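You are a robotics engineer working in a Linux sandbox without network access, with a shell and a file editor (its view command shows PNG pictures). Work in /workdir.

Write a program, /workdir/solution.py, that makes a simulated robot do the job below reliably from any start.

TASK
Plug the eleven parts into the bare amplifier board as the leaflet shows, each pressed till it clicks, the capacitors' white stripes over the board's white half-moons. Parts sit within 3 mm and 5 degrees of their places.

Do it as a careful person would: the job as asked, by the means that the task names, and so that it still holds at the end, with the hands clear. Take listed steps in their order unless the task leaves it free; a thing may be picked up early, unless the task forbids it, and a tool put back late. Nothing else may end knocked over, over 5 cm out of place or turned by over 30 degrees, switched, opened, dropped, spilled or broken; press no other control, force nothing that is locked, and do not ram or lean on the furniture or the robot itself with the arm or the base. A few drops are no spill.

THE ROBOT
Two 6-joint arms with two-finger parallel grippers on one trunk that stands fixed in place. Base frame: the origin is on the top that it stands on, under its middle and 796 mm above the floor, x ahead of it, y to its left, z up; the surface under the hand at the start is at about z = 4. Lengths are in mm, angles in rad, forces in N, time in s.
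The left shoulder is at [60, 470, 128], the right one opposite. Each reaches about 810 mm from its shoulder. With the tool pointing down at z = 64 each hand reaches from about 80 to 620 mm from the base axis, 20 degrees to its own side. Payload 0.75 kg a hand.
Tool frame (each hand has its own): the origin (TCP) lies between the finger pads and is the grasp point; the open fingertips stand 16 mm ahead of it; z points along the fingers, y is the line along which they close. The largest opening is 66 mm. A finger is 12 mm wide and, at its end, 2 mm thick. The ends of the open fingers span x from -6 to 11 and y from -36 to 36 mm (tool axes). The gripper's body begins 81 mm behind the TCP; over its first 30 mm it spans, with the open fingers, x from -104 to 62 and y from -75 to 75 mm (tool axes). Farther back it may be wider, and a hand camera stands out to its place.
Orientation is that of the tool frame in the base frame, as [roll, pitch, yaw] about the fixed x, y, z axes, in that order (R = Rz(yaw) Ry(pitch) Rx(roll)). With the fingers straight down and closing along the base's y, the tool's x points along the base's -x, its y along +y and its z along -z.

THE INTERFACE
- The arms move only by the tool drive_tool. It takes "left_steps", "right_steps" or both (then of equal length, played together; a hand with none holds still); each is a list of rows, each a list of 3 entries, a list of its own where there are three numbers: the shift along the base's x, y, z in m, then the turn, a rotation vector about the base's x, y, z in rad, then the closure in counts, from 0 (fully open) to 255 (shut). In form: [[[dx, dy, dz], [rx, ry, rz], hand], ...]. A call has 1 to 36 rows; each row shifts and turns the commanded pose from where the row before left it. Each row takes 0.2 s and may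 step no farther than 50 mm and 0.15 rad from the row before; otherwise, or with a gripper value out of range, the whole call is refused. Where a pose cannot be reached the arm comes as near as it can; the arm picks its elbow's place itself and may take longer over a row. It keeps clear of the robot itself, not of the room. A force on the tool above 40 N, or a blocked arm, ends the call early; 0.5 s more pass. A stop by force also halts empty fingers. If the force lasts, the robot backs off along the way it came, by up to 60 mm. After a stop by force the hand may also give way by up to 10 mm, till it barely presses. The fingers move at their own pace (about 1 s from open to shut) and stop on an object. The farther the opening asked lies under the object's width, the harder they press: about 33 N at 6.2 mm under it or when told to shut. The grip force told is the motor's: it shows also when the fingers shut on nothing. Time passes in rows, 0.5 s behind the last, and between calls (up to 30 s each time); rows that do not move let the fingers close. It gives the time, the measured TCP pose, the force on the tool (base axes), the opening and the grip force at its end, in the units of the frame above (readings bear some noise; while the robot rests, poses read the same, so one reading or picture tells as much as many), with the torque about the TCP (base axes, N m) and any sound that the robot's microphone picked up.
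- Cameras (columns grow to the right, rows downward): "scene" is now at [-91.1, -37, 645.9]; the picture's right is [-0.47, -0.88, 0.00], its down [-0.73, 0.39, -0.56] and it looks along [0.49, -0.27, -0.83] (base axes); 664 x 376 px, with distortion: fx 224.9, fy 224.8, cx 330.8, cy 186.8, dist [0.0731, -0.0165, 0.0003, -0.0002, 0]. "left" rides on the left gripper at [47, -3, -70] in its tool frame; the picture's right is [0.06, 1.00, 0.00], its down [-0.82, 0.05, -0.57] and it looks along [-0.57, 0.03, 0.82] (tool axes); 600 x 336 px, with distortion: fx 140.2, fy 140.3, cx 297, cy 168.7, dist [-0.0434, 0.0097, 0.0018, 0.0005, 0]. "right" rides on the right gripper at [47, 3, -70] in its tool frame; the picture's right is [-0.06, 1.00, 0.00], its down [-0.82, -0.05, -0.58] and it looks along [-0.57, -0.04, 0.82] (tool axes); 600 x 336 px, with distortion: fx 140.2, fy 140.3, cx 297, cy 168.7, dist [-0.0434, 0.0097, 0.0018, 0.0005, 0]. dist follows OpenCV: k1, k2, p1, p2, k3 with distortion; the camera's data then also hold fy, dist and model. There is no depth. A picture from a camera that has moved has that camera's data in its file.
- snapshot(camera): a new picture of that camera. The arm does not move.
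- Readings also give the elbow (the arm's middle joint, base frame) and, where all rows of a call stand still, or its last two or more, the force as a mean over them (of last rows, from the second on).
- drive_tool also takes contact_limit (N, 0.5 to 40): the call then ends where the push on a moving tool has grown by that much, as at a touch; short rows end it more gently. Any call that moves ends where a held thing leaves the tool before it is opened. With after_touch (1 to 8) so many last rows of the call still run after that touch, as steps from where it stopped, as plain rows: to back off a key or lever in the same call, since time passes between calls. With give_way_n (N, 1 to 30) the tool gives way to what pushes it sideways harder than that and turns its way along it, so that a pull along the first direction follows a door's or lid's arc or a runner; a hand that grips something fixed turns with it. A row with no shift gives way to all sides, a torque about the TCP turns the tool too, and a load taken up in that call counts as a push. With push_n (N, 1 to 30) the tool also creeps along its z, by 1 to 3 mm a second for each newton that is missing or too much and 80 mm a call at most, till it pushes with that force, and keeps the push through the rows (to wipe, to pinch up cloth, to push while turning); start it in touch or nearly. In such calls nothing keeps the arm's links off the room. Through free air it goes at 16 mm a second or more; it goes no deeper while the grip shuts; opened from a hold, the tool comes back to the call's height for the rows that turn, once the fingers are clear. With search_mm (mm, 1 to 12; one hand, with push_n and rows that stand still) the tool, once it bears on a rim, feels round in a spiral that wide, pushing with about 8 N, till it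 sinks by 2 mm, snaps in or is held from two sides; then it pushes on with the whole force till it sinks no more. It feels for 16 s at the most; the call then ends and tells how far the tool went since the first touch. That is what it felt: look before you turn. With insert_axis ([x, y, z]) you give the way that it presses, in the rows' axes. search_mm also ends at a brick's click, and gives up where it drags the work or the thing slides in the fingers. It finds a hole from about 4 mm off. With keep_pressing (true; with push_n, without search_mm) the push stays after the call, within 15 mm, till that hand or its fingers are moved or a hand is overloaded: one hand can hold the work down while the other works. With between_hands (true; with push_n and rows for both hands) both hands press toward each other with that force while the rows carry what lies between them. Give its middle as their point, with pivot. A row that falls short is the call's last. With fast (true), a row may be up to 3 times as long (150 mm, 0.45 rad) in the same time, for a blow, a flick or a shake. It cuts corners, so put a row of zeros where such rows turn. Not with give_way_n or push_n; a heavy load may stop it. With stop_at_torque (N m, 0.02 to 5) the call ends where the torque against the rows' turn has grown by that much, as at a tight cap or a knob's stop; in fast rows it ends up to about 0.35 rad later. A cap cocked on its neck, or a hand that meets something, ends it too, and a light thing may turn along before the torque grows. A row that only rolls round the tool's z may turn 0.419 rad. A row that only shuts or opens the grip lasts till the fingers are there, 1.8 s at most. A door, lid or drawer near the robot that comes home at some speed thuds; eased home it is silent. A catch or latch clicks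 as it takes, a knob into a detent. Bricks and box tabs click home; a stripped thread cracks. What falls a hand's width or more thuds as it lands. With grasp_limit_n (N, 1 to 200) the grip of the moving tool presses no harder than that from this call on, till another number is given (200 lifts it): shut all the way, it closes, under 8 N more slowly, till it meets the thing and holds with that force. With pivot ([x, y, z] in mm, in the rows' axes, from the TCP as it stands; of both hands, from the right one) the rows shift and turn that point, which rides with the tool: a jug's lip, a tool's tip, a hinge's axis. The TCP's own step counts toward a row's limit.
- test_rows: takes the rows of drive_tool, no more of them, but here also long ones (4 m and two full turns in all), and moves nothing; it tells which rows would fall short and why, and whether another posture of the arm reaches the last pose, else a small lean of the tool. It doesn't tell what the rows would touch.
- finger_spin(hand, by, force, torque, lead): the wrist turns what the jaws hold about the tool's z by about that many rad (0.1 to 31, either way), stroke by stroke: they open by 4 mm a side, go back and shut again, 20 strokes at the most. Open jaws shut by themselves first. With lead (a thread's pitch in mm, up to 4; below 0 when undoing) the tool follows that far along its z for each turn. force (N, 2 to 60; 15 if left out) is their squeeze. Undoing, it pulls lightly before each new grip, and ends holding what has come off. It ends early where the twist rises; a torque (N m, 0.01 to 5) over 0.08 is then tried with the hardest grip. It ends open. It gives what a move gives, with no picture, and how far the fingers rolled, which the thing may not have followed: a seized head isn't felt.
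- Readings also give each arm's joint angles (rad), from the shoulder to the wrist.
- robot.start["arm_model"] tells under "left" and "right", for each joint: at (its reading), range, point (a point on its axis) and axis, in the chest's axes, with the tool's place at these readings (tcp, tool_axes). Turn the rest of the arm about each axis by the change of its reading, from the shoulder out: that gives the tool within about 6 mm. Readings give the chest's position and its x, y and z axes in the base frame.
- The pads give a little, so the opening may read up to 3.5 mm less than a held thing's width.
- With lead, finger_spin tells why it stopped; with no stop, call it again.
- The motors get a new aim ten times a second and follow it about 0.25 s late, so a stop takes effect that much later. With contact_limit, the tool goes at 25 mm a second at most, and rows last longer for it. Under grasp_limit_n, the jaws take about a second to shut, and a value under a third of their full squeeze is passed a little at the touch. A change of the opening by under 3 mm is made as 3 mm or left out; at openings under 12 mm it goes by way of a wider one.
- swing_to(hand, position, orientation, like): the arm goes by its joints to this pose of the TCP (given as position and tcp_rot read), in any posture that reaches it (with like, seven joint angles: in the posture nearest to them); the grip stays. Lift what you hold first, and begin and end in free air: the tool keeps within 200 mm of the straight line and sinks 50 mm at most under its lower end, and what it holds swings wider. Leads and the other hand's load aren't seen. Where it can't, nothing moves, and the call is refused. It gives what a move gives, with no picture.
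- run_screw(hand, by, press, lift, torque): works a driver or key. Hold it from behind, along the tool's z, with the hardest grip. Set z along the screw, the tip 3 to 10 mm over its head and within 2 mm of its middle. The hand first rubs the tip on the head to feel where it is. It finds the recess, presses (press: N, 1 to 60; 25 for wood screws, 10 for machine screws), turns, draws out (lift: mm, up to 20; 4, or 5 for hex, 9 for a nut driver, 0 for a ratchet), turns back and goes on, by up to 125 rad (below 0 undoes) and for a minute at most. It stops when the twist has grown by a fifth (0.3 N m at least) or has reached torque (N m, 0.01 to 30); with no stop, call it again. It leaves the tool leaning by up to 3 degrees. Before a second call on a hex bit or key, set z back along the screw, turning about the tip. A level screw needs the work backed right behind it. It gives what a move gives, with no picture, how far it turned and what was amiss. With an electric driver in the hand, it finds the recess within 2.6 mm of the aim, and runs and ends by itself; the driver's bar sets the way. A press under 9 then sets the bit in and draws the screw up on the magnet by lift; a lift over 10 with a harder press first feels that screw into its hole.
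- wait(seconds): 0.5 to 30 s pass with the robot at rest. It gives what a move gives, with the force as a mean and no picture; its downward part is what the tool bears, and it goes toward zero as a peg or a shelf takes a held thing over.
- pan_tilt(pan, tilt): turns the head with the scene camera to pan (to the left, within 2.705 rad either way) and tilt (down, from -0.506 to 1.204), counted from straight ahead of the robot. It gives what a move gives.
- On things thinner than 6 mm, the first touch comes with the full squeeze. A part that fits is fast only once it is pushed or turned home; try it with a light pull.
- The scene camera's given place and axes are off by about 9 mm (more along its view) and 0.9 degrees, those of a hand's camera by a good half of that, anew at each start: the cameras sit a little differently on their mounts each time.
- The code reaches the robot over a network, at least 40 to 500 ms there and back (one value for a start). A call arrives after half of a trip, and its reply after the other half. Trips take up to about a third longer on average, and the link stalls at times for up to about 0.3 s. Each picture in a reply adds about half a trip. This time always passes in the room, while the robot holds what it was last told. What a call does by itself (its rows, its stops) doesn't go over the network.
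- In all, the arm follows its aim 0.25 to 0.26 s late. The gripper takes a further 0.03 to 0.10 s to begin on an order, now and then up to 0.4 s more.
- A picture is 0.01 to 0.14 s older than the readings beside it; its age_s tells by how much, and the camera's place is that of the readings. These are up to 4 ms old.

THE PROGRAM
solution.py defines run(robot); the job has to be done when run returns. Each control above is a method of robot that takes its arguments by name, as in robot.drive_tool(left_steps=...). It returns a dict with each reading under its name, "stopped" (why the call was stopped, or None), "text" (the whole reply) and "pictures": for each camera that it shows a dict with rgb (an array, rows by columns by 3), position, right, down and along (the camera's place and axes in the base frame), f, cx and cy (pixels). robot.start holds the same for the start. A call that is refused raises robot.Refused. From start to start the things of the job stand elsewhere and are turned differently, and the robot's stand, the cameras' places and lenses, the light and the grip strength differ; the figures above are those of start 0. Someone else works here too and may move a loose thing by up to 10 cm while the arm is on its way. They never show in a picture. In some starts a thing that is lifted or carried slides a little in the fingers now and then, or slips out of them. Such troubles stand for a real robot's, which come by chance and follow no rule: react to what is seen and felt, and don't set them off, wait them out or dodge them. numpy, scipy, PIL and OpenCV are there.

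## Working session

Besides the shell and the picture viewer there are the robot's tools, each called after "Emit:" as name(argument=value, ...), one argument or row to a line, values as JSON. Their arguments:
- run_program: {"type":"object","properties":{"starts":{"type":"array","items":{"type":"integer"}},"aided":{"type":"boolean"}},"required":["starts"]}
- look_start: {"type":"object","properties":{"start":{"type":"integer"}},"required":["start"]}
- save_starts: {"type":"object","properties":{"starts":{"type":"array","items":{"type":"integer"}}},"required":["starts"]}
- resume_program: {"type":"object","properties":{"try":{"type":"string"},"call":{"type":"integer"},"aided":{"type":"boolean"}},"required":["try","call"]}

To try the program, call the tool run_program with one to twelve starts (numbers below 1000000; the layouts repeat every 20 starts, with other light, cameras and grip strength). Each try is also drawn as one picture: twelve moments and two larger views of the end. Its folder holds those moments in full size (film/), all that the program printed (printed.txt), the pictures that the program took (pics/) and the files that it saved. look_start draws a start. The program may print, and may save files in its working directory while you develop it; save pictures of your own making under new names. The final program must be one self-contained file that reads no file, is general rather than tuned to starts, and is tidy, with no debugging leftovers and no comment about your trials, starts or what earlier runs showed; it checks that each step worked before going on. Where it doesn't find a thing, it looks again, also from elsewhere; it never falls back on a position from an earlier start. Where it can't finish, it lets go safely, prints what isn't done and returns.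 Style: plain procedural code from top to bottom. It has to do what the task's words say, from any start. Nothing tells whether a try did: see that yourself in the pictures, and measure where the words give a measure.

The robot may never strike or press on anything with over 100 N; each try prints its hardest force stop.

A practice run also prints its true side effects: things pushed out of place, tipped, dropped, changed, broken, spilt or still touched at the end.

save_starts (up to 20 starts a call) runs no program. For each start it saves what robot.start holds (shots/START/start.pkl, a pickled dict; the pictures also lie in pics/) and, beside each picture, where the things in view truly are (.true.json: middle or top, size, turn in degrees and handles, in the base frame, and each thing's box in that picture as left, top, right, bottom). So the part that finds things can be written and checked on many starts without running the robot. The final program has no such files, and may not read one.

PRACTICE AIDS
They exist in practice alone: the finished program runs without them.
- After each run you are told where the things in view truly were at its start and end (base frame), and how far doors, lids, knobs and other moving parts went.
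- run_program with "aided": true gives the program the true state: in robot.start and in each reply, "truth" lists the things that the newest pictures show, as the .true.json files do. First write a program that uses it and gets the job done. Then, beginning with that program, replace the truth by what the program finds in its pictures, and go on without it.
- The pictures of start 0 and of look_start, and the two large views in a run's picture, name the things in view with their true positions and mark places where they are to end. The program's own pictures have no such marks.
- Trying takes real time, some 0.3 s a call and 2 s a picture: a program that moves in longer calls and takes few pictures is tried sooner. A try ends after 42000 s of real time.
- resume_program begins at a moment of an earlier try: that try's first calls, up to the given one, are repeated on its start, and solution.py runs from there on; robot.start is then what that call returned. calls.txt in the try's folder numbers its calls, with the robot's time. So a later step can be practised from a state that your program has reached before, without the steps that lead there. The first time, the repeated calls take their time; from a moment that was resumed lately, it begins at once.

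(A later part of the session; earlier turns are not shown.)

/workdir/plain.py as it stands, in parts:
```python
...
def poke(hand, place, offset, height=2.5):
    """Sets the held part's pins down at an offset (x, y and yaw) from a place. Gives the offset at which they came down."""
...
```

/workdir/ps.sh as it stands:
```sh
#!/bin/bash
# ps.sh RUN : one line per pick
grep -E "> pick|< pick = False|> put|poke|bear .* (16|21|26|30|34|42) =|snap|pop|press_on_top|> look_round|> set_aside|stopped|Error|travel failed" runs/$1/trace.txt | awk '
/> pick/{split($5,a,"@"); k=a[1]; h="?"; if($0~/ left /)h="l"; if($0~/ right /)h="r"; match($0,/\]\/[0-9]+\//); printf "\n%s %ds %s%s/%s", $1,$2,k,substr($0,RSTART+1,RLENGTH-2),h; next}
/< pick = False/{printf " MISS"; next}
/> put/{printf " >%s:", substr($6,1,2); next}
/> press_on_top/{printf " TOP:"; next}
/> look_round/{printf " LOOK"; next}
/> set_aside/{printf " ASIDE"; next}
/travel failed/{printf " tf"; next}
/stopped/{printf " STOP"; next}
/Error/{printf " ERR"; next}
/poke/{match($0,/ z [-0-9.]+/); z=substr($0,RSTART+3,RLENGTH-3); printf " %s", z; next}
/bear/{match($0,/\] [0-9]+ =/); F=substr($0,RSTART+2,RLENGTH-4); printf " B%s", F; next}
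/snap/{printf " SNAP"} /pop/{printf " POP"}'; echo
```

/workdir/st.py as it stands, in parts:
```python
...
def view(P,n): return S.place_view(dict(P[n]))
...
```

Emit:
run_program(
  starts=[100,103,104,105,109,110,111,114,115,116,118,119],
  aided=true,
)

```text
start 100: the program ran to its end; ended at 1267 s after 600 calls; force stops 0; side effects: none; picture: runs/014_start100/film.png
truly, at the start (base frame, mm): bare amplifier board in its holder middle [357.0, -105.0, 16.0], turned -90.0 degrees; yellow transformer middle [387.0, 145.0, 25.0], turned -90.0 degrees; tall black striped capacitor middle [387.0, -255.0, 29.0], turned 90.0 degrees; tall black striped capacitor middle [387.0, 45.0, 29.0], turned -90.0 degrees; upright cooling block middle [387.0, -355.0, 27.0], turned -90.0 degrees; copper choke coil middle [387.0, -305.0, 23.0], turned -90.0 degrees; red film capacitor middle [262.0, 68.0, 13.0], turned -25.0 degrees; short blue striped capacitor middle [427.0, 49.0, 11.0], turned 116.0 degrees; orange speaker relay middle [276.0, 145.0, 9.0], turned 88.0 degrees; orange speaker relay middle [327.0, -279.0, 22.0], turned -90.0 degrees; green terminal block middle [327.0, 45.0, 21.0], turned -90.0 degrees; green terminal block middle [327.0, -331.0, 21.0], turned -90.0 degrees; amplifier leaflet middle [513.0, -37.0, 147.0], turned -90.0 degrees; pink slotted parts stand middle [357.0, 95.0, 10.0], turned -90.0 degrees; red test probe middle [269.0, -64.0, 6.0], turned 87.0 degrees; black test probe middle [233.0, -49.0, 6.0], turned 91.0 degrees
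truly, at the end (base frame, mm): bare amplifier board in its holder middle [356.0, -106.0, 16.0], turned -91.0 degrees; yellow transformer middle [393.0, -48.0, 34.0], turned 89.0 degrees; tall black striped capacitor middle [392.0, -97.0, 38.0], turned -91.0 degrees; tall black striped capacitor middle [392.0, -135.0, 38.0], turned -91.0 degrees; upright cooling block middle [392.0, -172.0, 36.0], turned -91.0 degrees; copper choke coil middle [357.0, -48.0, 32.0], turned 89.0 degrees; red film capacitor middle [356.0, -96.0, 32.0], turned -91.0 degrees; short blue striped capacitor middle [356.0, -152.0, 33.0], turned -91.0 degrees; orange speaker relay middle [321.0, -84.0, 31.0], turned 89.0 degrees; orange speaker relay middle [321.0, -43.0, 31.0], turned -91.0 degrees; green terminal block middle [320.0, -169.0, 30.0], turned 89.0 degrees; green terminal block middle [320.0, -125.0, 30.0], turned -91.0 degrees; black test lead middle [238.0, -358.0, 3.0]; blue test lead middle [265.0, -363.0, 3.0]; soldering iron cord middle [273.0, 403.0, 9.0]; blue rag middle [329.0, 380.0, 15.0], its own corners [[360.0, 442.0, 1.0], [444.0, 324.0, 21.0], [342.0, 355.0, 38.0], [225.0, 486.0, 4.0]], 27% lying open
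truly, parts that move: multimeter range dial turns from -120 (shut) to 80 (open) degrees: 0 at the start, 0 to 0 on the way, 0 at the end; desoldering pump plunger slides from 0 (shut) to 85 (open) mm: -0 at the start, -0 to -0 on the way, -0 at the end; multimeter needle turns from -3 (shut) to 96 (open) degrees: -0 at the start, -0 to -0 on the way, -0 at the end
fast 11 1266

start 103: the program ran to its end; ended at 1701 s after 754 calls; force stops 0; side effects: none; picture: runs/014_start103/film.png
truly, at the start (base frame, mm): bare amplifier board in its holder middle [357.0, -205.0, 16.0], turned -90.0 degrees; yellow transformer middle [387.0, 45.0, 25.0], turned -90.0 degrees; tall black striped capacitor middle [380.0, -350.0, 29.0], turned 89.0 degrees; tall black striped capacitor middle [387.0, -55.0, 29.0], turned -90.0 degrees; upright cooling block middle [379.0, -450.0, 27.0], turned -91.0 degrees; copper choke coil middle [379.0, -400.0, 23.0], turned -91.0 degrees; red film capacitor middle [269.0, 32.0, 13.0], turned -99.0 degrees; short blue striped capacitor middle [239.0, -8.0, 7.0], turned 82.0 degrees; orange speaker relay middle [327.0, 45.0, 22.0], turned -90.0 degrees; orange speaker relay middle [320.0, -373.0, 22.0], turned -91.0 degrees; green terminal block middle [327.0, -55.0, 21.0], turned -90.0 degrees; green terminal block middle [319.0, -425.0, 21.0], turned -91.0 degrees; pink slotted parts stand middle [357.0, -5.0, 10.0], turned -90.0 degrees; black test probe middle [233.0, -149.0, 6.0], turned 91.0 degrees; red test probe middle [269.0, -164.0, 6.0], turned 87.0 degrees; amplifier leaflet middle [513.0, -137.0, 147.0], turned -90.0 degrees
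truly, at the end (base frame, mm): bare amplifier board in its holder middle [357.0, -205.0, 16.0], turned -90.0 degrees; yellow transformer middle [393.0, -147.0, 34.0], turned -90.0 degrees; tall black striped capacitor middle [375.0, -353.0, 29.0], turned 86.0 degrees; tall black striped capacitor middle [393.0, -196.0, 38.0], turned -90.0 degrees; upright cooling block middle [184.0, -289.0, 11.0], turned 180.0 degrees; copper choke coil middle [357.0, -147.0, 32.0], turned -90.0 degrees; red film capacitor middle [357.0, -196.0, 32.0], turned 90.0 degrees; short blue striped capacitor middle [357.0, -252.0, 33.0], turned -90.0 degrees; orange speaker relay middle [321.0, -184.0, 31.0], turned 90.0 degrees; orange speaker relay middle [321.0, -144.0, 31.0], turned -90.0 degrees; green terminal block middle [321.0, -269.0, 30.0], turned -90.0 degrees; green terminal block middle [321.0, -225.0, 30.0], turned -90.0 degrees; red test probe middle [269.0, -164.0, 6.0], turned 87.0 degrees; amplifier leaflet middle [513.0, -137.0, 147.0], turned -90.0 degrees; black test probe middle [233.0, -149.0, 6.0], turned 91.0 degrees; pink slotted parts stand middle [355.0, -11.0, 10.0], turned -89.0 degrees
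truly, parts that move: multimeter range dial turns from -120 (shut) to 80 (open) degrees: 0 at the start, 0 to 0 on the way, 0 at the end; multimeter needle turns from -3 (shut) to 96 (open) degrees: -0 at the start, -0 to -0 on the way, -0 at the end
cap
fast 8 1700

start 104: the program ran to its end; ended at 1700 s after 794 calls; force stops 2, the hardest at 43 N; side effects: none; picture: runs/014_start104/film.png
truly, at the start (base frame, mm): bare amplifier board in its holder middle [357.0, -105.0, 16.0], turned -90.0 degrees; yellow transformer middle [274.0, 27.0, 12.0], turned -105.0 degrees; tall black striped capacitor middle [389.0, -260.0, 29.0], turned 90.0 degrees; tall black striped capacitor middle [387.0, 45.0, 29.0], turned -90.0 degrees; upright cooling block middle [390.0, -360.0, 27.0], turned -90.0 degrees; copper choke coil middle [390.0, -310.0, 23.0], turned -90.0 degrees; red film capacitor middle [332.0, 5.0, 10.0], turned -103.0 degrees; short blue striped capacitor middle [385.0, 11.0, 10.0], turned -101.0 degrees; orange speaker relay middle [327.0, 145.0, 22.0], turned -90.0 degrees; orange speaker relay middle [329.0, -284.0, 22.0], turned -90.0 degrees; green terminal block middle [286.0, 71.0, 10.0], turned 95.0 degrees; green terminal block middle [330.0, -336.0, 21.0], turned -90.0 degrees; pink slotted parts stand middle [357.0, 95.0, 10.0], turned -90.0 degrees; amplifier leaflet middle [513.0, -37.0, 147.0], turned -90.0 degrees; multimeter range dial middle [363.0, -453.0, 42.0], turned to 0.0 degrees (shut -120.0, open 80.0); solder spool middle [471.0, -295.0, 26.0], turned -65.0 degrees
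truly, at the end (base frame, mm): bare amplifier board in its holder middle [357.0, -105.0, 16.0], turned -90.0 degrees; yellow transformer middle [393.0, -47.0, 34.0], turned -90.0 degrees; tall black striped capacitor middle [393.0, -96.0, 38.0], turned -90.0 degrees; tall black striped capacitor middle [380.0, 48.0, 29.0], turned -92.0 degrees; upright cooling block middle [393.0, -171.0, 36.0], turned 90.0 degrees; copper choke coil middle [357.0, -47.0, 32.0], turned 90.0 degrees; red film capacitor middle [357.0, -96.0, 32.0], turned 90.0 degrees; short blue striped capacitor middle [357.0, -152.0, 33.0], turned -90.0 degrees; orange speaker relay middle [321.0, -83.0, 31.0], turned -90.0 degrees; orange speaker relay middle [321.0, -44.0, 31.0], turned -90.0 degrees; green terminal block middle [321.0, -170.0, 30.0], turned 90.0 degrees; green terminal block middle [321.0, -126.0, 30.0], turned -90.0 degrees; pink slotted parts stand middle [351.0, 99.0, 10.0], turned -92.0 degrees; amplifier leaflet middle [513.0, -37.0, 147.0], turned -90.0 degrees; red test probe middle [269.0, -64.0, 6.0], turned 87.0 degrees; black test probe middle [233.0, -49.0, 6.0], turned 91.0 degrees
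truly, parts that move: multimeter range dial turns from -120 (shut) to 80 (open) degrees: 0 at the start, 0 to 0 on the way, 0 at the end; desoldering pump plunger slides from 0 (shut) to 85 (open) mm: -0 at the start, -0 to -0 on the way, -0 at the end
cap
fast 10 1700

start 105: the program ran to its end; ended at 1124 s after 501 calls; force stops 0; side effects: none; picture: runs/014_start105/film.png
truly, at the start (base frame, mm): bare amplifier board in its holder middle [357.0, -105.0, 16.0], turned -90.0 degrees; yellow transformer middle [387.0, 145.0, 25.0], turned -90.0 degrees; tall black striped capacitor middle [387.0, -255.0, 29.0], turned 90.0 degrees; tall black striped capacitor middle [245.0, 53.0, 9.0], turned 0.0 degrees; upright cooling block middle [387.0, -355.0, 27.0], turned -90.0 degrees; copper choke coil middle [387.0, -305.0, 23.0], turned -90.0 degrees; red film capacitor middle [327.0, 95.0, 23.0], turned -90.0 degrees; short blue striped capacitor middle [388.0, 11.0, 10.0], turned -97.0 degrees; orange speaker relay middle [327.0, 145.0, 22.0], turned -90.0 degrees; orange speaker relay middle [327.0, -279.0, 22.0], turned -90.0 degrees; green terminal block middle [327.0, 45.0, 21.0], turned -90.0 degrees; green terminal block middle [327.0, -331.0, 21.0], turned -90.0 degrees; pink slotted parts stand middle [357.0, 95.0, 10.0], turned -90.0 degrees; amplifier leaflet middle [513.0, -37.0, 147.0], turned -90.0 degrees; red test probe middle [269.0, -64.0, 6.0], turned 87.0 degrees; black test probe middle [233.0, -49.0, 6.0], turned 91.0 degrees
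truly, at the end (base frame, mm): bare amplifier board in its holder middle [357.0, -105.0, 16.0], turned -90.0 degrees; yellow transformer middle [394.0, -47.0, 34.0], turned -90.0 degrees; tall black striped capacitor middle [393.0, -96.0, 38.0], turned -90.0 degrees; tall black striped capacitor middle [393.0, -134.0, 38.0], turned -90.0 degrees; upright cooling block middle [393.0, -171.0, 36.0], turned 90.0 degrees; copper choke coil middle [358.0, -47.0, 32.0], turned -91.0 degrees; red film capacitor middle [357.0, -96.0, 32.0], turned -90.0 degrees; short blue striped capacitor middle [357.0, -152.0, 33.0], turned -90.0 degrees; orange speaker relay middle [321.0, -83.0, 31.0], turned -90.0 degrees; orange speaker relay middle [322.0, -44.0, 31.0], turned -90.0 degrees; green terminal block middle [321.0, -169.0, 30.0], turned 89.0 degrees; green terminal block middle [321.0, -125.0, 30.0], turned -91.0 degrees; black test lead middle [238.0, -358.0, 3.0]; blue test lead middle [265.0, -363.0, 3.0]; soldering iron cord middle [273.0, 403.0, 9.0]; blue rag middle [329.0, 380.0, 15.0], its own corners [[360.0, 442.0, 1.0], [445.0, 324.0, 21.0], [342.0, 355.0, 38.0], [226.0, 486.0, 4.0]], 27% lying open
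truly, parts that move: multimeter range dial turns from -120 (shut) to 80 (open) degrees: 0 at the start, 0 to 0 on the way, 0 at the end; desoldering pump plunger slides from 0 (shut) to 85 (open) mm: -0 at the start, -0 to -0 on the way, -0 at the end
fast 11 1123

start 109: the program ran to its end; ended at 1307 s after 643 calls; force stops 0; side effects: none; picture: runs/014_start109/film.png
truly, at the start (base frame, mm): bare amplifier board in its holder middle [357.0, -105.0, 16.0], turned -90.0 degrees; yellow transformer middle [387.0, 145.0, 25.0], turned -90.0 degrees; tall black striped capacitor middle [387.0, -255.0, 29.0], turned 90.0 degrees; tall black striped capacitor middle [387.0, 45.0, 29.0], turned -90.0 degrees; upright cooling block middle [387.0, -355.0, 27.0], turned -90.0 degrees; copper choke coil middle [387.0, -305.0, 23.0], turned -90.0 degrees; red film capacitor middle [327.0, 95.0, 23.0], turned -90.0 degrees; short blue striped capacitor middle [363.0, 10.0, 11.0], turned -7.0 degrees; orange speaker relay middle [272.0, 65.0, 8.0], turned -179.0 degrees; orange speaker relay middle [327.0, -279.0, 22.0], turned -90.0 degrees; green terminal block middle [283.0, 123.0, 9.0], turned -90.0 degrees; green terminal block middle [327.0, -331.0, 21.0], turned -90.0 degrees; pink slotted parts stand middle [357.0, 95.0, 10.0], turned -90.0 degrees; amplifier leaflet middle [513.0, -37.0, 147.0], turned -90.0 degrees; red test probe middle [269.0, -64.0, 6.0], turned 87.0 degrees; black test probe middle [233.0, -49.0, 6.0], turned 91.0 degrees
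truly, at the end (base frame, mm): bare amplifier board in its holder middle [357.0, -105.0, 16.0], turned -90.0 degrees; yellow transformer middle [393.0, -47.0, 34.0], turned 91.0 degrees; tall black striped capacitor middle [393.0, -95.0, 38.0], turned -90.0 degrees; tall black striped capacitor middle [393.0, -134.0, 38.0], turned -90.0 degrees; upright cooling block middle [393.0, -171.0, 36.0], turned 90.0 degrees; copper choke coil middle [357.0, -47.0, 32.0], turned -86.0 degrees; red film capacitor middle [357.0, -96.0, 32.0], turned 90.0 degrees; short blue striped capacitor middle [357.0, -152.0, 33.0], turned -90.0 degrees; orange speaker relay middle [321.0, -84.0, 31.0], turned 90.0 degrees; orange speaker relay middle [321.0, -44.0, 31.0], turned -90.0 degrees; green terminal block middle [321.0, -169.0, 30.0], turned 90.0 degrees; green terminal block middle [321.0, -125.0, 30.0], turned -90.0 degrees; black test lead middle [238.0, -358.0, 3.0]; blue test lead middle [265.0, -363.0, 3.0]; soldering iron cord middle [273.0, 403.0, 9.0]; blue rag middle [329.0, 380.0, 15.0], its own corners [[360.0, 442.0, 1.0], [444.0, 324.0, 21.0], [342.0, 355.0, 38.0], [225.0, 486.0, 4.0]], 27% lying open
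truly, parts that move: multimeter range dial turns from -120 (shut) to 80 (open) degrees: 0 at the start, 0 to 0 on the way, 0 at the end; multimeter needle turns from -3 (shut) to 96 (open) degrees: -0 at the start, -0 to -0 on the way, -0 at the end
fast 11 1306

start 110: the program ran to its end; ended at 1447 s after 670 calls; force stops 0; side effects: none; picture: runs/014_start110/film.png
truly, at the start (base frame, mm): bare amplifier board in its holder middle [357.0, -105.0, 16.0], turned -90.0 degrees; yellow transformer middle [387.0, 145.0, 25.0], turned -90.0 degrees; tall black striped capacitor middle [387.0, -255.0, 29.0], turned 90.0 degrees; tall black striped capacitor middle [387.0, 45.0, 29.0], turned -90.0 degrees; upright cooling block middle [387.0, -355.0, 27.0], turned -90.0 degrees; copper choke coil middle [387.0, -305.0, 23.0], turned -90.0 degrees; red film capacitor middle [281.0, 89.0, 9.0], turned -113.0 degrees; short blue striped capacitor middle [420.0, 12.0, 11.0], turned -3.0 degrees; orange speaker relay middle [327.0, 145.0, 22.0], turned -90.0 degrees; orange speaker relay middle [327.0, -279.0, 22.0], turned -90.0 degrees; green terminal block middle [327.0, 45.0, 21.0], turned -90.0 degrees; green terminal block middle [327.0, -331.0, 21.0], turned -90.0 degrees; amplifier leaflet middle [513.0, -37.0, 147.0], turned -90.0 degrees; pink slotted parts stand middle [357.0, 95.0, 10.0], turned -90.0 degrees; red test probe middle [269.0, -64.0, 6.0], turned 87.0 degrees; black test probe middle [233.0, -49.0, 6.0], turned 91.0 degrees
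truly, at the end (base frame, mm): bare amplifier board in its holder middle [357.0, -105.0, 16.0], turned -90.0 degrees; yellow transformer middle [393.0, -47.0, 34.0], turned -90.0 degrees; tall black striped capacitor middle [393.0, -96.0, 38.0], turned -90.0 degrees; tall black striped capacitor middle [393.0, -134.0, 38.0], turned -90.0 degrees; upright cooling block middle [393.0, -171.0, 36.0], turned 89.0 degrees; copper choke coil middle [357.0, -47.0, 32.0], turned -89.0 degrees; red film capacitor middle [357.0, -96.0, 32.0], turned 90.0 degrees; short blue striped capacitor middle [420.0, 4.0, 11.0], turned -93.0 degrees; orange speaker relay middle [321.0, -82.0, 31.0], turned -90.0 degrees; orange speaker relay middle [321.0, -44.0, 31.0], turned -90.0 degrees; green terminal block middle [321.0, -169.0, 30.0], turned 89.0 degrees; green terminal block middle [321.0, -125.0, 30.0], turned -90.0 degrees; black test lead middle [238.0, -358.0, 3.0]; blue test lead middle [265.0, -363.0, 3.0]; soldering iron cord middle [273.0, 403.0, 9.0]; blue rag middle [329.0, 380.0, 15.0], its own corners [[360.0, 442.0, 1.0], [445.0, 324.0, 21.0], [342.0, 355.0, 38.0], [226.0, 486.0, 4.0]], 27% lying open
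truly, parts that move: multimeter range dial turns from -120 (shut) to 80 (open) degrees: 0 at the start, 0 to 0 on the way, 0 at the end; multimeter needle turns from -3 (shut) to 96 (open) degrees: -0 at the start, -0 to -0 on the way, -0 at the end; desoldering pump plunger slides from 0 (shut) to 85 (open) mm: -0 at the start, -0 to -0 on the way, -0 at the end
Not done. Not plugged in: blue capacitor
fast 10 1446

start 111: the program ran to its end; ended at 1702 s after 759 calls; force stops 0; side effects: none; picture: runs/014_start111/film.png
truly, at the start (base frame, mm): bare amplifier board in its holder middle [359.0, -96.0, 16.0], turned -92.0 degrees; yellow transformer middle [387.0, 145.0, 25.0], turned -90.0 degrees; tall black striped capacitor middle [387.0, -255.0, 29.0], turned 90.0 degrees; tall black striped capacitor middle [227.0, 71.0, 9.0], turned 164.0 degrees; upright cooling block middle [387.0, -355.0, 27.0], turned -90.0 degrees; copper choke coil middle [387.0, -305.0, 23.0], turned -90.0 degrees; red film capacitor middle [327.0, 95.0, 23.0], turned -90.0 degrees; short blue striped capacitor middle [429.0, 76.0, 11.0], turned -80.0 degrees; orange speaker relay middle [259.0, 105.0, 8.0], turned -22.0 degrees; orange speaker relay middle [327.0, -279.0, 22.0], turned -90.0 degrees; green terminal block middle [327.0, 45.0, 21.0], turned -90.0 degrees; green terminal block middle [327.0, -331.0, 21.0], turned -90.0 degrees; pink slotted parts stand middle [357.0, 95.0, 10.0], turned -90.0 degrees; amplifier leaflet middle [513.0, -37.0, 147.0], turned -90.0 degrees; cream power strip middle [409.0, 253.0, 17.0], turned -147.0 degrees; white slotted parts stand middle [357.0, -305.0, 10.0], turned -90.0 degrees
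truly, at the end (base frame, mm): bare amplifier board in its holder middle [359.0, -97.0, 16.0], turned -92.0 degrees; yellow transformer middle [397.0, -40.0, 34.0], turned -92.0 degrees; tall black striped capacitor middle [185.0, -185.0, 9.0], turned -14.0 degrees; tall black striped capacitor middle [227.0, 71.0, 9.0], turned 164.0 degrees; upright cooling block middle [393.0, -164.0, 36.0], turned 88.0 degrees; copper choke coil middle [361.0, -39.0, 32.0], turned 87.0 degrees; red film capacitor middle [359.0, -86.0, 32.0], turned 88.0 degrees; short blue striped capacitor middle [357.0, -143.0, 33.0], turned -92.0 degrees; orange speaker relay middle [324.0, -74.0, 31.0], turned -92.0 degrees; orange speaker relay middle [325.0, -34.0, 31.0], turned -92.0 degrees; green terminal block middle [321.0, -159.0, 30.0], turned -93.0 degrees; green terminal block middle [322.0, -115.0, 30.0], turned -92.0 degrees; black test probe middle [233.0, -49.0, 6.0], turned 91.0 degrees; pink slotted parts stand middle [357.0, 96.0, 10.0], turned -89.0 degrees; red test probe middle [269.0, -64.0, 6.0], turned 87.0 degrees; black test lead middle [238.0, -358.0, 3.0]
truly, parts that move: multimeter range dial turns from -120 (shut) to 80 (open) degrees: 0 at the start, 0 to 0 on the way, 0 at the end; multimeter needle turns from -3 (shut) to 96 (open) degrees: -0 at the start, -0 to -0 on the way, -0 at the end; desoldering pump plunger slides from 0 (shut) to 85 (open) mm: -0 at the start, -0 to -0 on the way, -0 at the end
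cap
fast 9 1701

start 114: the program ran to its end; ended at 1052 s after 534 calls; force stops 0; side effects: none; picture: runs/014_start114/film.png
truly, at the start (base frame, mm): bare amplifier board in its holder middle [357.0, -105.0, 16.0], turned -90.0 degrees; yellow transformer middle [387.0, 145.0, 25.0], turned -90.0 degrees; tall black striped capacitor middle [387.0, -255.0, 29.0], turned 90.0 degrees; tall black striped capacitor middle [387.0, 45.0, 29.0], turned -90.0 degrees; upright cooling block middle [387.0, -355.0, 27.0], turned -90.0 degrees; copper choke coil middle [387.0, -305.0, 23.0], turned -90.0 degrees; red film capacitor middle [327.0, 95.0, 23.0], turned -90.0 degrees; short blue striped capacitor middle [390.0, 12.0, 11.0], turned 3.0 degrees; orange speaker relay middle [327.0, 145.0, 22.0], turned -90.0 degrees; orange speaker relay middle [327.0, -279.0, 22.0], turned -90.0 degrees; green terminal block middle [327.0, 45.0, 21.0], turned -90.0 degrees; green terminal block middle [327.0, -331.0, 21.0], turned -90.0 degrees; white slotted parts stand middle [357.0, -305.0, 10.0], turned -90.0 degrees; solder spool middle [471.0, -295.0, 26.0], turned -65.0 degrees; blue test lead middle [265.0, -363.0, 3.0]; pink slotted parts stand middle [357.0, 95.0, 10.0], turned -90.0 degrees
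truly, at the end (base frame, mm): bare amplifier board in its holder middle [357.0, -105.0, 16.0], turned -90.0 degrees; yellow transformer middle [393.0, -48.0, 34.0], turned 90.0 degrees; tall black striped capacitor middle [393.0, -134.0, 38.0], turned -90.0 degrees; tall black striped capacitor middle [393.0, -96.0, 38.0], turned -90.0 degrees; upright cooling block middle [392.0, -172.0, 36.0], turned 90.0 degrees; copper choke coil middle [357.0, -47.0, 32.0], turned -90.0 degrees; red film capacitor middle [357.0, -96.0, 32.0], turned 90.0 degrees; short blue striped capacitor middle [390.0, 12.0, 11.0], turned 3.0 degrees; orange speaker relay middle [321.0, -83.0, 31.0], turned -90.0 degrees; orange speaker relay middle [321.0, -44.0, 31.0], turned -90.0 degrees; green terminal block middle [320.0, -169.0, 30.0], turned 90.0 degrees; green terminal block middle [321.0, -125.0, 30.0], turned -90.0 degrees; black test lead middle [238.0, -358.0, 3.0]; blue test lead middle [265.0, -363.0, 3.0]; soldering iron cord middle [273.0, 403.0, 9.0]; blue rag middle [329.0, 380.0, 15.0], its own corners [[360.0, 442.0, 1.0], [445.0, 324.0, 21.0], [342.0, 355.0, 38.0], [226.0, 486.0, 4.0]], 27% lying open
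truly, parts that move: multimeter range dial turns from -120 (shut) to 80 (open) degrees: 0 at the start, 0 to 0 on the way, 0 at the end; multimeter needle turns from -3 (shut) to 96 (open) degrees: -0 at the start, -0 to -0 on the way, -0 at the end; desoldering pump plunger slides from 0 (shut) to 85 (open) mm: -0 at the start, -0 to -0 on the way, -0 at the end
Not done. Not plugged in: blue capacitor
fast 10 1051

start 115: the program ran to its end; ended at 1701 s after 661 calls; force stops 0; side effects: none; picture: runs/014_start115/film.png
truly, at the start (base frame, mm): bare amplifier board in its holder middle [357.0, -105.0, 16.0], turned -90.0 degrees; yellow transformer middle [387.0, 145.0, 25.0], turned -90.0 degrees; tall black striped capacitor middle [381.0, -254.0, 29.0], turned 92.0 degrees; tall black striped capacitor middle [414.0, 10.0, 13.0], turned -110.0 degrees; upright cooling block middle [385.0, -354.0, 27.0], turned -88.0 degrees; copper choke coil middle [383.0, -304.0, 23.0], turned -88.0 degrees; red film capacitor middle [327.0, 95.0, 23.0], turned -90.0 degrees; short blue striped capacitor middle [387.0, 95.0, 24.0], turned 90.0 degrees; orange speaker relay middle [327.0, 145.0, 22.0], turned -90.0 degrees; orange speaker relay middle [322.0, -280.0, 22.0], turned -88.0 degrees; green terminal block middle [272.0, 23.0, 11.0], turned -90.0 degrees; green terminal block middle [324.0, -332.0, 21.0], turned -88.0 degrees; pink slotted parts stand middle [357.0, 95.0, 10.0], turned -90.0 degrees; amplifier leaflet middle [513.0, -37.0, 147.0], turned -90.0 degrees; red test probe middle [269.0, -64.0, 6.0], turned 87.0 degrees; black test probe middle [233.0, -49.0, 6.0], turned 91.0 degrees
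truly, at the end (base frame, mm): bare amplifier board in its holder middle [357.0, -105.0, 16.0], turned -90.0 degrees; yellow transformer middle [393.0, -47.0, 34.0], turned -90.0 degrees; tall black striped capacitor middle [328.0, 140.0, 25.0], turned 179.0 degrees; upright cooling block middle [393.0, -171.0, 36.0], turned 90.0 degrees; copper choke coil middle [357.0, -47.0, 32.0], turned -90.0 degrees; red film capacitor middle [357.0, -96.0, 32.0], turned -90.0 degrees; short blue striped capacitor middle [357.0, -152.0, 33.0], turned -90.0 degrees; orange speaker relay middle [321.0, -82.0, 31.0], turned -90.0 degrees; orange speaker relay middle [320.0, -44.0, 31.0], turned -90.0 degrees; green terminal block middle [321.0, -169.0, 30.0], turned 90.0 degrees; green terminal block middle [321.0, -125.0, 30.0], turned -90.0 degrees; red test probe middle [269.0, -64.0, 6.0], turned 87.0 degrees; black test probe middle [233.0, -49.0, 6.0], turned 91.0 degrees; amplifier leaflet middle [515.0, -37.0, 148.0], turned -90.0 degrees; pink slotted parts stand middle [358.0, 94.0, 10.0], turned -90.0 degrees; black test lead middle [238.0, -358.0, 3.0]
truly, parts that move: multimeter range dial turns from -120 (shut) to 80 (open) degrees: 0 at the start, 0 to 0 on the way, 0 at the end; multimeter needle turns from -3 (shut) to 96 (open) degrees: -0 at the start, -0 to -0 on the way, -0 at the end
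cap
fast 10 1700

start 116: the program ran to its end; ended at 1158 s after 542 calls; force stops 1, the hardest at 42 N; side effects: none; picture: runs/014_start116/film.png
truly, at the start (base frame, mm): bare amplifier board in its holder middle [357.0, -105.0, 16.0], turned -90.0 degrees; yellow transformer middle [387.0, 145.0, 25.0], turned -90.0 degrees; tall black striped capacitor middle [387.0, -255.0, 29.0], turned 90.0 degrees; tall black striped capacitor middle [387.0, 45.0, 29.0], turned -90.0 degrees; upright cooling block middle [387.0, -355.0, 27.0], turned -90.0 degrees; copper choke coil middle [387.0, -305.0, 23.0], turned -90.0 degrees; red film capacitor middle [271.0, 39.0, 13.0], turned -102.0 degrees; short blue striped capacitor middle [355.0, 12.0, 11.0], turned 4.0 degrees; orange speaker relay middle [327.0, 145.0, 22.0], turned -90.0 degrees; orange speaker relay middle [327.0, -279.0, 22.0], turned -90.0 degrees; green terminal block middle [327.0, 45.0, 21.0], turned -90.0 degrees; green terminal block middle [327.0, -331.0, 21.0], turned -90.0 degrees; amplifier leaflet middle [513.0, -37.0, 147.0], turned -90.0 degrees; pink slotted parts stand middle [357.0, 95.0, 10.0], turned -90.0 degrees; white slotted parts stand middle [357.0, -305.0, 10.0], turned -90.0 degrees; solder spool middle [471.0, -295.0, 26.0], turned -65.0 degrees
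truly, at the end (base frame, mm): bare amplifier board in its holder middle [357.0, -105.0, 16.0], turned -90.0 degrees; yellow transformer middle [393.0, -47.0, 34.0], turned -90.0 degrees; tall black striped capacitor middle [393.0, -96.0, 38.0], turned -90.0 degrees; tall black striped capacitor middle [392.0, -134.0, 38.0], turned -90.0 degrees; upright cooling block middle [392.0, -171.0, 36.0], turned -90.0 degrees; copper choke coil middle [357.0, -47.0, 32.0], turned -90.0 degrees; red film capacitor middle [357.0, -96.0, 32.0], turned 90.0 degrees; short blue striped capacitor middle [356.0, -152.0, 33.0], turned -90.0 degrees; orange speaker relay middle [321.0, -82.0, 32.0], turned -90.0 degrees; orange speaker relay middle [321.0, -44.0, 31.0], turned -90.0 degrees; green terminal block middle [320.0, -169.0, 30.0], turned 89.0 degrees; green terminal block middle [320.0, -125.0, 30.0], turned -91.0 degrees; black test lead middle [238.0, -358.0, 3.0]; blue test lead middle [265.0, -363.0, 3.0]; soldering iron cord middle [273.0, 403.0, 9.0]; blue rag middle [329.0, 380.0, 15.0], its own corners [[360.0, 442.0, 1.0], [444.0, 324.0, 21.0], [342.0, 355.0, 38.0], [225.0, 486.0, 4.0]], 27% lying open
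truly, parts that move: multimeter range dial turns from -120 (shut) to 80 (open) degrees: 0 at the start, 0 to 0 on the way, 0 at the end; desoldering pump plunger slides from 0 (shut) to 85 (open) mm: -0 at the start, -0 to -0 on the way, -0 at the end; multimeter needle turns from -3 (shut) to 96 (open) degrees: -0 at the start, -0 to -0 on the way, -0 at the end
fast 11 1158

start 118: the program ran to its end; ended at 1427 s after 597 calls; force stops 0; side effects: none; picture: runs/014_start118/film.png
truly, at the start (base frame, mm): bare amplifier board in its holder middle [361.0, -115.0, 16.0], turned -90.0 degrees; yellow transformer middle [387.0, 145.0, 25.0], turned -90.0 degrees; tall black striped capacitor middle [387.0, -255.0, 29.0], turned 90.0 degrees; tall black striped capacitor middle [239.0, 33.0, 9.0], turned 0.0 degrees; upright cooling block middle [387.0, -355.0, 27.0], turned -90.0 degrees; copper choke coil middle [387.0, -305.0, 23.0], turned -90.0 degrees; red film capacitor middle [327.0, 95.0, 23.0], turned -90.0 degrees; short blue striped capacitor middle [253.0, 102.0, 7.0], turned -16.0 degrees; orange speaker relay middle [327.0, 145.0, 22.0], turned -90.0 degrees; orange speaker relay middle [327.0, -279.0, 22.0], turned -90.0 degrees; green terminal block middle [327.0, 45.0, 21.0], turned -90.0 degrees; green terminal block middle [327.0, -331.0, 21.0], turned -90.0 degrees; solder spool middle [471.0, -295.0, 26.0], turned -65.0 degrees; white slotted parts stand middle [357.0, -305.0, 10.0], turned -90.0 degrees; pink slotted parts stand middle [357.0, 95.0, 10.0], turned -90.0 degrees; multimeter range dial middle [363.0, -453.0, 42.0], turned to 0.0 degrees (shut -120.0, open 80.0)
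truly, at the end (base frame, mm): bare amplifier board in its holder middle [361.0, -115.0, 16.0], turned -90.0 degrees; yellow transformer middle [397.0, -57.0, 34.0], turned -90.0 degrees; tall black striped capacitor middle [397.0, -106.0, 38.0], turned -90.0 degrees; tall black striped capacitor middle [397.0, -143.0, 38.0], turned -90.0 degrees; upright cooling block middle [397.0, -181.0, 36.0], turned 91.0 degrees; copper choke coil middle [361.0, -57.0, 32.0], turned 93.0 degrees; red film capacitor middle [361.0, -106.0, 32.0], turned -90.0 degrees; short blue striped capacitor middle [361.0, -162.0, 33.0], turned -90.0 degrees; orange speaker relay middle [325.0, -93.0, 31.0], turned -90.0 degrees; orange speaker relay middle [325.0, -54.0, 31.0], turned -90.0 degrees; green terminal block middle [325.0, -180.0, 30.0], turned -90.0 degrees; green terminal block middle [325.0, -136.0, 30.0], turned -90.0 degrees; black test lead middle [238.0, -358.0, 3.0]; blue test lead middle [265.0, -363.0, 3.0]; soldering iron cord middle [273.0, 403.0, 9.0]; blue rag middle [329.0, 380.0, 15.0], its own corners [[360.0, 442.0, 1.0], [445.0, 324.0, 21.0], [342.0, 355.0, 38.0], [226.0, 486.0, 4.0]], 27% lying open
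truly, parts that move: multimeter range dial turns from -120 (shut) to 80 (open) degrees: 0 at the start, 0 to 0 on the way, 0 at the end; desoldering pump plunger slides from 0 (shut) to 85 (open) mm: -0 at the start, -0 to -0 on the way, -0 at the end; multimeter needle turns from -3 (shut) to 96 (open) degrees: -0 at the start, -0 to -0 on the way, -0 at the end
fast 11 1426

start 119: the program ran to its end; ended at 1149 s after 529 calls; force stops 0; side effects: none; picture: runs/014_start119/film.png
truly, at the start (base frame, mm): bare amplifier board in its holder middle [357.0, -105.0, 16.0], turned -90.0 degrees; yellow transformer middle [387.0, 145.0, 25.0], turned -90.0 degrees; tall black striped capacitor middle [378.0, -248.0, 29.0], turned 90.0 degrees; tall black striped capacitor middle [387.0, 45.0, 29.0], turned -90.0 degrees; upright cooling block middle [378.0, -348.0, 27.0], turned -90.0 degrees; copper choke coil middle [378.0, -298.0, 23.0], turned -90.0 degrees; red film capacitor middle [327.0, 95.0, 23.0], turned -90.0 degrees; short blue striped capacitor middle [358.0, 5.0, 11.0], turned -10.0 degrees; orange speaker relay middle [327.0, 145.0, 22.0], turned -90.0 degrees; orange speaker relay middle [318.0, -272.0, 22.0], turned -90.0 degrees; green terminal block middle [281.0, 29.0, 6.0], turned -80.0 degrees; green terminal block middle [318.0, -324.0, 21.0], turned -90.0 degrees; pink slotted parts stand middle [357.0, 95.0, 10.0], turned -90.0 degrees; amplifier leaflet middle [513.0, -37.0, 147.0], turned -90.0 degrees; white slotted parts stand middle [348.0, -298.0, 10.0], turned -90.0 degrees; solder spool middle [471.0, -295.0, 26.0], turned -65.0 degrees
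truly, at the end (base frame, mm): bare amplifier board in its holder middle [357.0, -105.0, 16.0], turned -90.0 degrees; yellow transformer middle [393.0, -47.0, 34.0], turned -89.0 degrees; tall black striped capacitor middle [393.0, -96.0, 38.0], turned -90.0 degrees; tall black striped capacitor middle [393.0, -135.0, 38.0], turned -90.0 degrees; upright cooling block middle [393.0, -171.0, 36.0], turned -91.0 degrees; copper choke coil middle [357.0, -47.0, 32.0], turned -91.0 degrees; red film capacitor middle [357.0, -95.0, 32.0], turned -90.0 degrees; short blue striped capacitor middle [357.0, -152.0, 34.0], turned -90.0 degrees; orange speaker relay middle [321.0, -83.0, 31.0], turned -90.0 degrees; orange speaker relay middle [321.0, -44.0, 31.0], turned -90.0 degrees; green terminal block middle [321.0, -169.0, 30.0], turned 89.0 degrees; green terminal block middle [321.0, -125.0, 30.0], turned -90.0 degrees; black test lead middle [238.0, -358.0, 3.0]; blue test lead middle [265.0, -363.0, 3.0]; soldering iron cord middle [273.0, 403.0, 9.0]; blue rag middle [329.0, 380.0, 15.0], its own corners [[360.0, 442.0, 1.0], [445.0, 324.0, 21.0], [342.0, 355.0, 38.0], [226.0, 486.0, 4.0]], 27% lying open
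truly, parts that move: multimeter range dial turns from -120 (shut) to 80 (open) degrees: 0 at the start, 0 to 0 on the way, 0 at the end; multimeter needle turns from -3 (shut) to 96 (open) degrees: -0 at the start, -0 to -0 on the way, -0 at the end
fast 11 1148
```

```bash
cd /workdir
for r in 103 111 115; do echo == $r; ./ps.sh 014_start$r | tail -n +2 | sed 's/ B1[06]//g' | cut -c1-210; done
```

```text
== 103
69 132s termi/0/r >bo: 5.7 0.9 SNAP
92 205s termi/0/r >bo: 5.1 1.5 SNAP
114 243s relay/0/r >bo: 6.1 4.7 SNAP B21
138 282s relay/0/r >bo: 5.4 4.3 B21 B26 SNAP B30
172 352s film/178/r >ta:
202 444s film/89/r >sl: 6.3 0.0
226 497s film/0/r >bo: 5.6 5.0 SNAP B21
254 547s choke/0/r >bo: 5.7 1.4 B21 B26 B26 TOP: SNAP B21
302 652s blue/88/r >gr:
331 734s blue/90/r >sl: 4.4 4.9 7.0 6.8 7.0 7.1 6.7 9.4 6.5 >sl: 3.4 3.5 1.8
385 833s blue/0/r MISS
399 874s blue/0/r >bo: 5.5 5.6 6.2 5.6 5.9 6.8 5.8 5.8 >bo: 5.6 5.4 B21 B26 TOP: SNAP B21
467 1008s coole/0/r MISS
476 1030s coole/0/r >bo: 5.8 5.6 5.9 5.6 5.6 5.7 5.5 5.8 >bo: 5.5 6.4 6.3 6.3 6.1 6.2 6.0 6.1 >bo: 5.9 6.2 6.1 6.0 6.0 6.0 6.0 6.0 >bo: 5.8 6.1 6.2 6.2 6.2 6.2 6.3 6.2 ASIDE LOOK LOOK LOOK
698 1571s trans/0/r >bo: 5.4 1.2 SNAP B21
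725 1648s tall/0/r >bo: 5.0 4.7 B21 B26 SNAP B30
== 111
73 128s termi/0/r >bo: 6.1 0.9 SNAP B21
97 201s termi/0/r >bo: 5.8 0.8 SNAP B21
128 261s relay/0/r >bo: 6.0 4.5 B21 SNAP B26
156 316s relay/89/l >ta:
181 371s relay/89/r >sl: 4.0 -0.2
205 420s relay/0/r >bo: 5.7 4.7 SNAP
231 464s film/0/l >bo: 6.2 5.0 SNAP B21
262 523s choke/0/r >bo: 6.3 0.8 B21 B21 B26 TOP: SNAP B21
308 621s blue/91/l >gr:
339 711s blue/89/l >gr:
364 775s blue/89/l >gr:
389 838s blue/89/l >gr:
412 891s blue/90/l >gr:
434 940s blue/92/l >gr:
459 997s blue/90/l >gr:
482 1050s blue/90/l >gr:
508 1113s blue/90/r >sl: 1.1 1.2 0.1
535 1169s blue/0/r MISS
550 1216s blue/0/r >bo: 5.8 4.4 SNAP B21
574 1260s coole/0/r >bo: 5.8 1.4 SNAP B21
597 1302s trans/0/l >bo: 6.4 1.1 SNAP
632 1390s tall/0/r >bo: 5.6 4.2 B21 B26 B26 B30 B30 >bo: -1.6 -1.7 >bo: -2.0 -2.0 >bo: -0.4 -0.6 ASIDE LOOK
750 1664s tall/92/l
== 115
78 187s termi/0/r >bo: 5.9 6.2 1.4 SNAP
104 242s termi/179/r >ta:
126 289s termi/90/r >sl: 2.9 2.6 0.0
153 348s termi/0/r >bo: 5.9 1.7 SNAP B21
176 391s relay/0/r >bo: 6.2 4.8 B21 B21 B21 SNAP B26
209 448s relay/0/l >bo: 6.5 5.7 4.2 SNAP
239 513s film/0/r >bo: 4.9 4.5 B21 SNAP B26
266 567s choke/0/r >bo: 6.3 1.3 B21 B21 TOP: SNAP B21
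301 635s blue/0/r >sl: 4.0 0.5
325 679s blue/0/r MISS
335 704s blue/0/r >bo: 5.9 5.0 SNAP
359 751s coole/0/r >bo: 6.6 1.1 SNAP
382 800s trans/0/l >bo: 6.4 6.5 1.5 B21 SNAP B26
420 898s tall/0/r >bo: 5.5 3.9 B21 B26 B26 TOP: B21 SNAP B26
463 990s tall/90/r MISS
483 1064s tall/91/r MISS LOOK
539 1233s tall/90/l >gr: LOOK
614 1477s tall/91/r MISS LOOK
```

```bash
cd /workdir && cat > tq.sh <<'E'
#!/bin/bash
# tq.sh RUN A B [pattern] : very compact trace
awk -v a=$2 -v b=$3 '($1+0>=a && $1+0<=b && $1 ~ /^[0-9]+$/)' runs/$1/trace.txt | grep -E "${4:-.}" | grep -vE "locate_board|< fill|bear .*\] 0 =" | sed -E 's/ +/ /g; s/\[ /[/g; s/ \]/]/g; s/^([0-9]+) [0-9.]+ (- )?/\1 /; s/ ?view( [A-Za-z]+)? = None//; s/ toolx.*//; s/(poke|work_in) [a-z]+ [a-z]+T[^]]*\]\/[-0-9]+\/[-0-9]+/\1/; s/poke.* = /poke /; s/bear [a-z]+ \[[^]]*\]/B/; s/ = True moved//; s/dict view \[[^]]*\]//; s/-0\.([] ])/0\1/g; s/([0-9])\.([] ])/\1\2/g; s/ F \[[^,]*, [^,]*, ([-0-9]+)[^]]*\]/ F\1/; s/measure_grip [a-z]+/grip/; s/ n[0-9]+//; s/refit [a-z]+ ?@T[^]]*\][^ ]* \[view\]( 0.[0-9]+)? =/refit/; s/track_board view/tb/; s/lower miss (\[[^]]*\]).*/miss \1/; s/set_opening [a-z]+ /open /; s/= True //' | cut -c1-135
E
chmod +x tq.sh; ./tq.sh 014_start103 467 500 | head -40; echo; ./tq.sh 014_start111 640 690 | head -50
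```

```text
467 < press_on_top 
467 > fill 7
467 plan coole@T[376.3 -452.1 15.9]/0/-2 7 = plan(1.07 right w17) 
467 > pick coole@T[376.3 -452.1 15.9]/0/-2 right T[3.4 0 22]/180/180 17.00
468 open 33.00 op 33.0
471 refit False [0 0 0] [0 0 0]TR d[-4.2 -1.4 0.4] yaw -1 (-94) tilt 0/0 g0.50 m0.71
472 < pick = False 
476 inspect coole@T[371.8 -453.6 15.9]/0/-3 = None coole@T[371.8 -453.6 15.9]/0/-3 merit 1.71
476 plan coole@T[371.8 -453.6 15.9]/0/-3 7 = plan(1.29 right w22) 
476 > pick coole@T[371.8 -453.6 15.9]/0/-3 right T[0 3.4 22]/180/-90 22.00
477 open 38.00 op 38.1
479 refit True [0.4 -0.3 0] [0 0 0.6]TR d[-0.2 0.5 0.4] yaw -1 (-94) tilt 0/0 g0.92 m0.45
481 refit True [0.2 0 0] [0 0 -0.3]TR d[-0.4 0.4 0.4] yaw -1 (-94) tilt 0/0 g1.01 m0.46
482 miss [-1.5 0 -0.7]
483 open 0 op 20.8
484 < pick 
485 grip [0.3 0 0] [0 0 0] op 20.8 g1.16 m0.76 TR d[-0.4 0.7 0.7] yaw -0 (-94) tilt 0/0
485 > put right boardT[396.2 -272.4 25.3]/0/0
488 grip [-0.4 0 0] [0 0 0] op 20.8 g1.01 m0.24 TR d[0.3 -0.4 0.1] yaw -0 (-90) tilt 0/0
488 tb 12 [-0.1 0.2 0.2] [0 0 -0.1]
491 B 10 [0 0 0] F13 yaw -89.9 Mz 0.00
491 poke [2.71 -0.05 0] z 5.8 F13
492 grip [4.7 0.1 0] [0 0 0] op 20.8 g0.51 m0.78 TR d[0.2 4.7 0] yaw -0 (-90) tilt 0/0
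492 tb 3 [-0.1 0 0] [0 0 0.1]
494 B 10 [0 0 -0.1] F16 yaw -89.8 Mz 0.06
494 poke [-0.19 -0.56 0] z 5.6 F16
496 B 10 [0 0 0] F17 yaw -89.7 Mz 0.08
496 poke [-0.68 0.25 0] z 5.9 F17
498 B 10 [0 0 -0.1] F16 yaw -89.7 Mz 0.05
498 poke [0.08 0.4 0] z 5.6 F16
500 B 10 [0 -0.1 -0.1] F17 yaw -90.2 Mz 0.10
500 poke [0.08 -0.06 -0.01] z 5.6 F17

640 open 0 op 16.5
641 < pick 
642 grip [-0.3 0 0] [0 0 0] op 16.5 g3.11 m0.12 TR d[-4 -1 0.4] yaw -2 (90) tilt 0/0
642 > put right boardT[400.2 -79.7 25.7]/0/0
645 grip [-0.2 -0.1 0] [0 0 0] op 16.2 g2.67 m0.18 TR d[0.1 -1.3 0] yaw -3 (-94) tilt 0/0
645 tb 12 [-0.4 1 -0.3] [0 0 0.3]
648 B 10 [0.1 -0.2 -0.4] F13 yaw 93.1 Mz 0.05
648 poke [3.95 -0.17 0] z 5.6 F13
649 grip [-0.1 0.1 0] [0 0 0] op 16.2 g1.77 m0.57 TR d[-0.2 -0.2 0.5] yaw -3 (-93) tilt 0/0
649 tb 3 [0.2 -0.5 0.3] [0 0 0]
651 B 10 [-0.2 -0.4 -1.8] F14 yaw 93.3 Mz 0.04
651 poke [0.16 -1.22 0] z 4.2 F14
652 B 14 [0 -0.4 -0.8] F19 yaw 93.6 Mz -0.02
653 B 14 [-0.1 0 0] F20 yaw 93.5 Mz -0.01
654 B 15 4.00 [-0.2 0 -0.1] F21 yaw 97.1 Mz -0.03
655 B 15 -8.00 [0 -0.1 -0.1] F22 yaw 90.0 Mz 0.10
656 B 15 4.00 [-0.1 0 -0.2] F21 yaw 93.7 Mz -0.07
656 anchored right 15 = False 
656 work_in 0.00 
657 B 16 [0 0 0] F19 yaw 93.8 Mz -0.03
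658 B 21 [0 -0.1 0.1] F26 yaw 93.9 Mz -0.01
659 B 26 [0 -0.2 -2.7] F24 yaw 93.9 Mz 0.02
660 B 26 [0 -0.2 -0.2] F25 yaw 94.0 Mz -0.02
661 B 30 [0 -0.3 -1] F30 yaw 94.0 Mz 0.00
662 B 30 [0 -0.1 -0.5] F30 yaw 94.0 Mz 0.00
663 B 10 4.00 [-0.1 0 -0.4] F12 yaw 97.2 Mz -0.08
664 B 10 -8.00 [-0.6 0.1 -0.5] F16 yaw 89.8 Mz 0.06
665 B 10 4.00 [-0.1 0 0] F14 yaw 93.0 Mz -0.11
665 anchored right 10 = False 
667 grip [-4.7 -0.1 0] [0 0 0] op 16.5 g2.32 m0.32 TR d[-0.1 4.9 8.1] yaw -8 (-98) tilt 0/1
667 < put = False 
667 > put right boardT[399.9 -79 25.7]/0/0
670 grip [2 -0.2 0] [0 0 0] op 16.5 g2.31 m0.54 TR d[0 2.7 8.1] yaw -7 (-98) tilt 1/0
670 tb 12 [-0.5 0.4 -0.4] [0 0 -0.1]
673 B 10 [-1.8 -2.3 -6.2] F12 yaw 92.8 Mz 0.01
673 poke [3.27 0.16 0] z -1.6 F12
674 B 10 [0 -0.2 0] F14 yaw 92.7 Mz -0.03
676 B 10 [-2 -2.5 -6.5] F11 yaw 93.0 Mz 0.01
676 poke [-5.79 0.38 0] z -1.7 F11
677 B 10 [0 0 0.2] F15 yaw 92.9 Mz 0.00
679 grip [-3.2 0.2 0] [0 0 0] op 16.5 g2.25 m0.39 TR d[-0.8 6.4 8.9] yaw -7 (-98) tilt 1/0
679 < put = False 
679 > put right boardT[399.4 -78.7 25.3]/0/0
682 grip [2.4 -0.1 0] [0 0 0] op 16.5 g2.19 m0.54 TR d[-0.3 3.4 7.4] yaw -7 (-98) tilt 0/0
682 tb 12 [0.1 -0.1 0.3] [0 0 -0.1]
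685 B 10 [-2.3 -2.9 -7.7] F11 yaw 92.8 Mz 0.01
685 poke [4.82 0.02 0] z -2.0 F11
686 B 10 [0 0 0.1] F14 yaw 92.6 Mz -0.02
688 B 10 [-2.3 -2.6 -7.3] F11 yaw 92.6 Mz 0.01
688 poke [-5.25 0.21 0] z -2.0 F11
```

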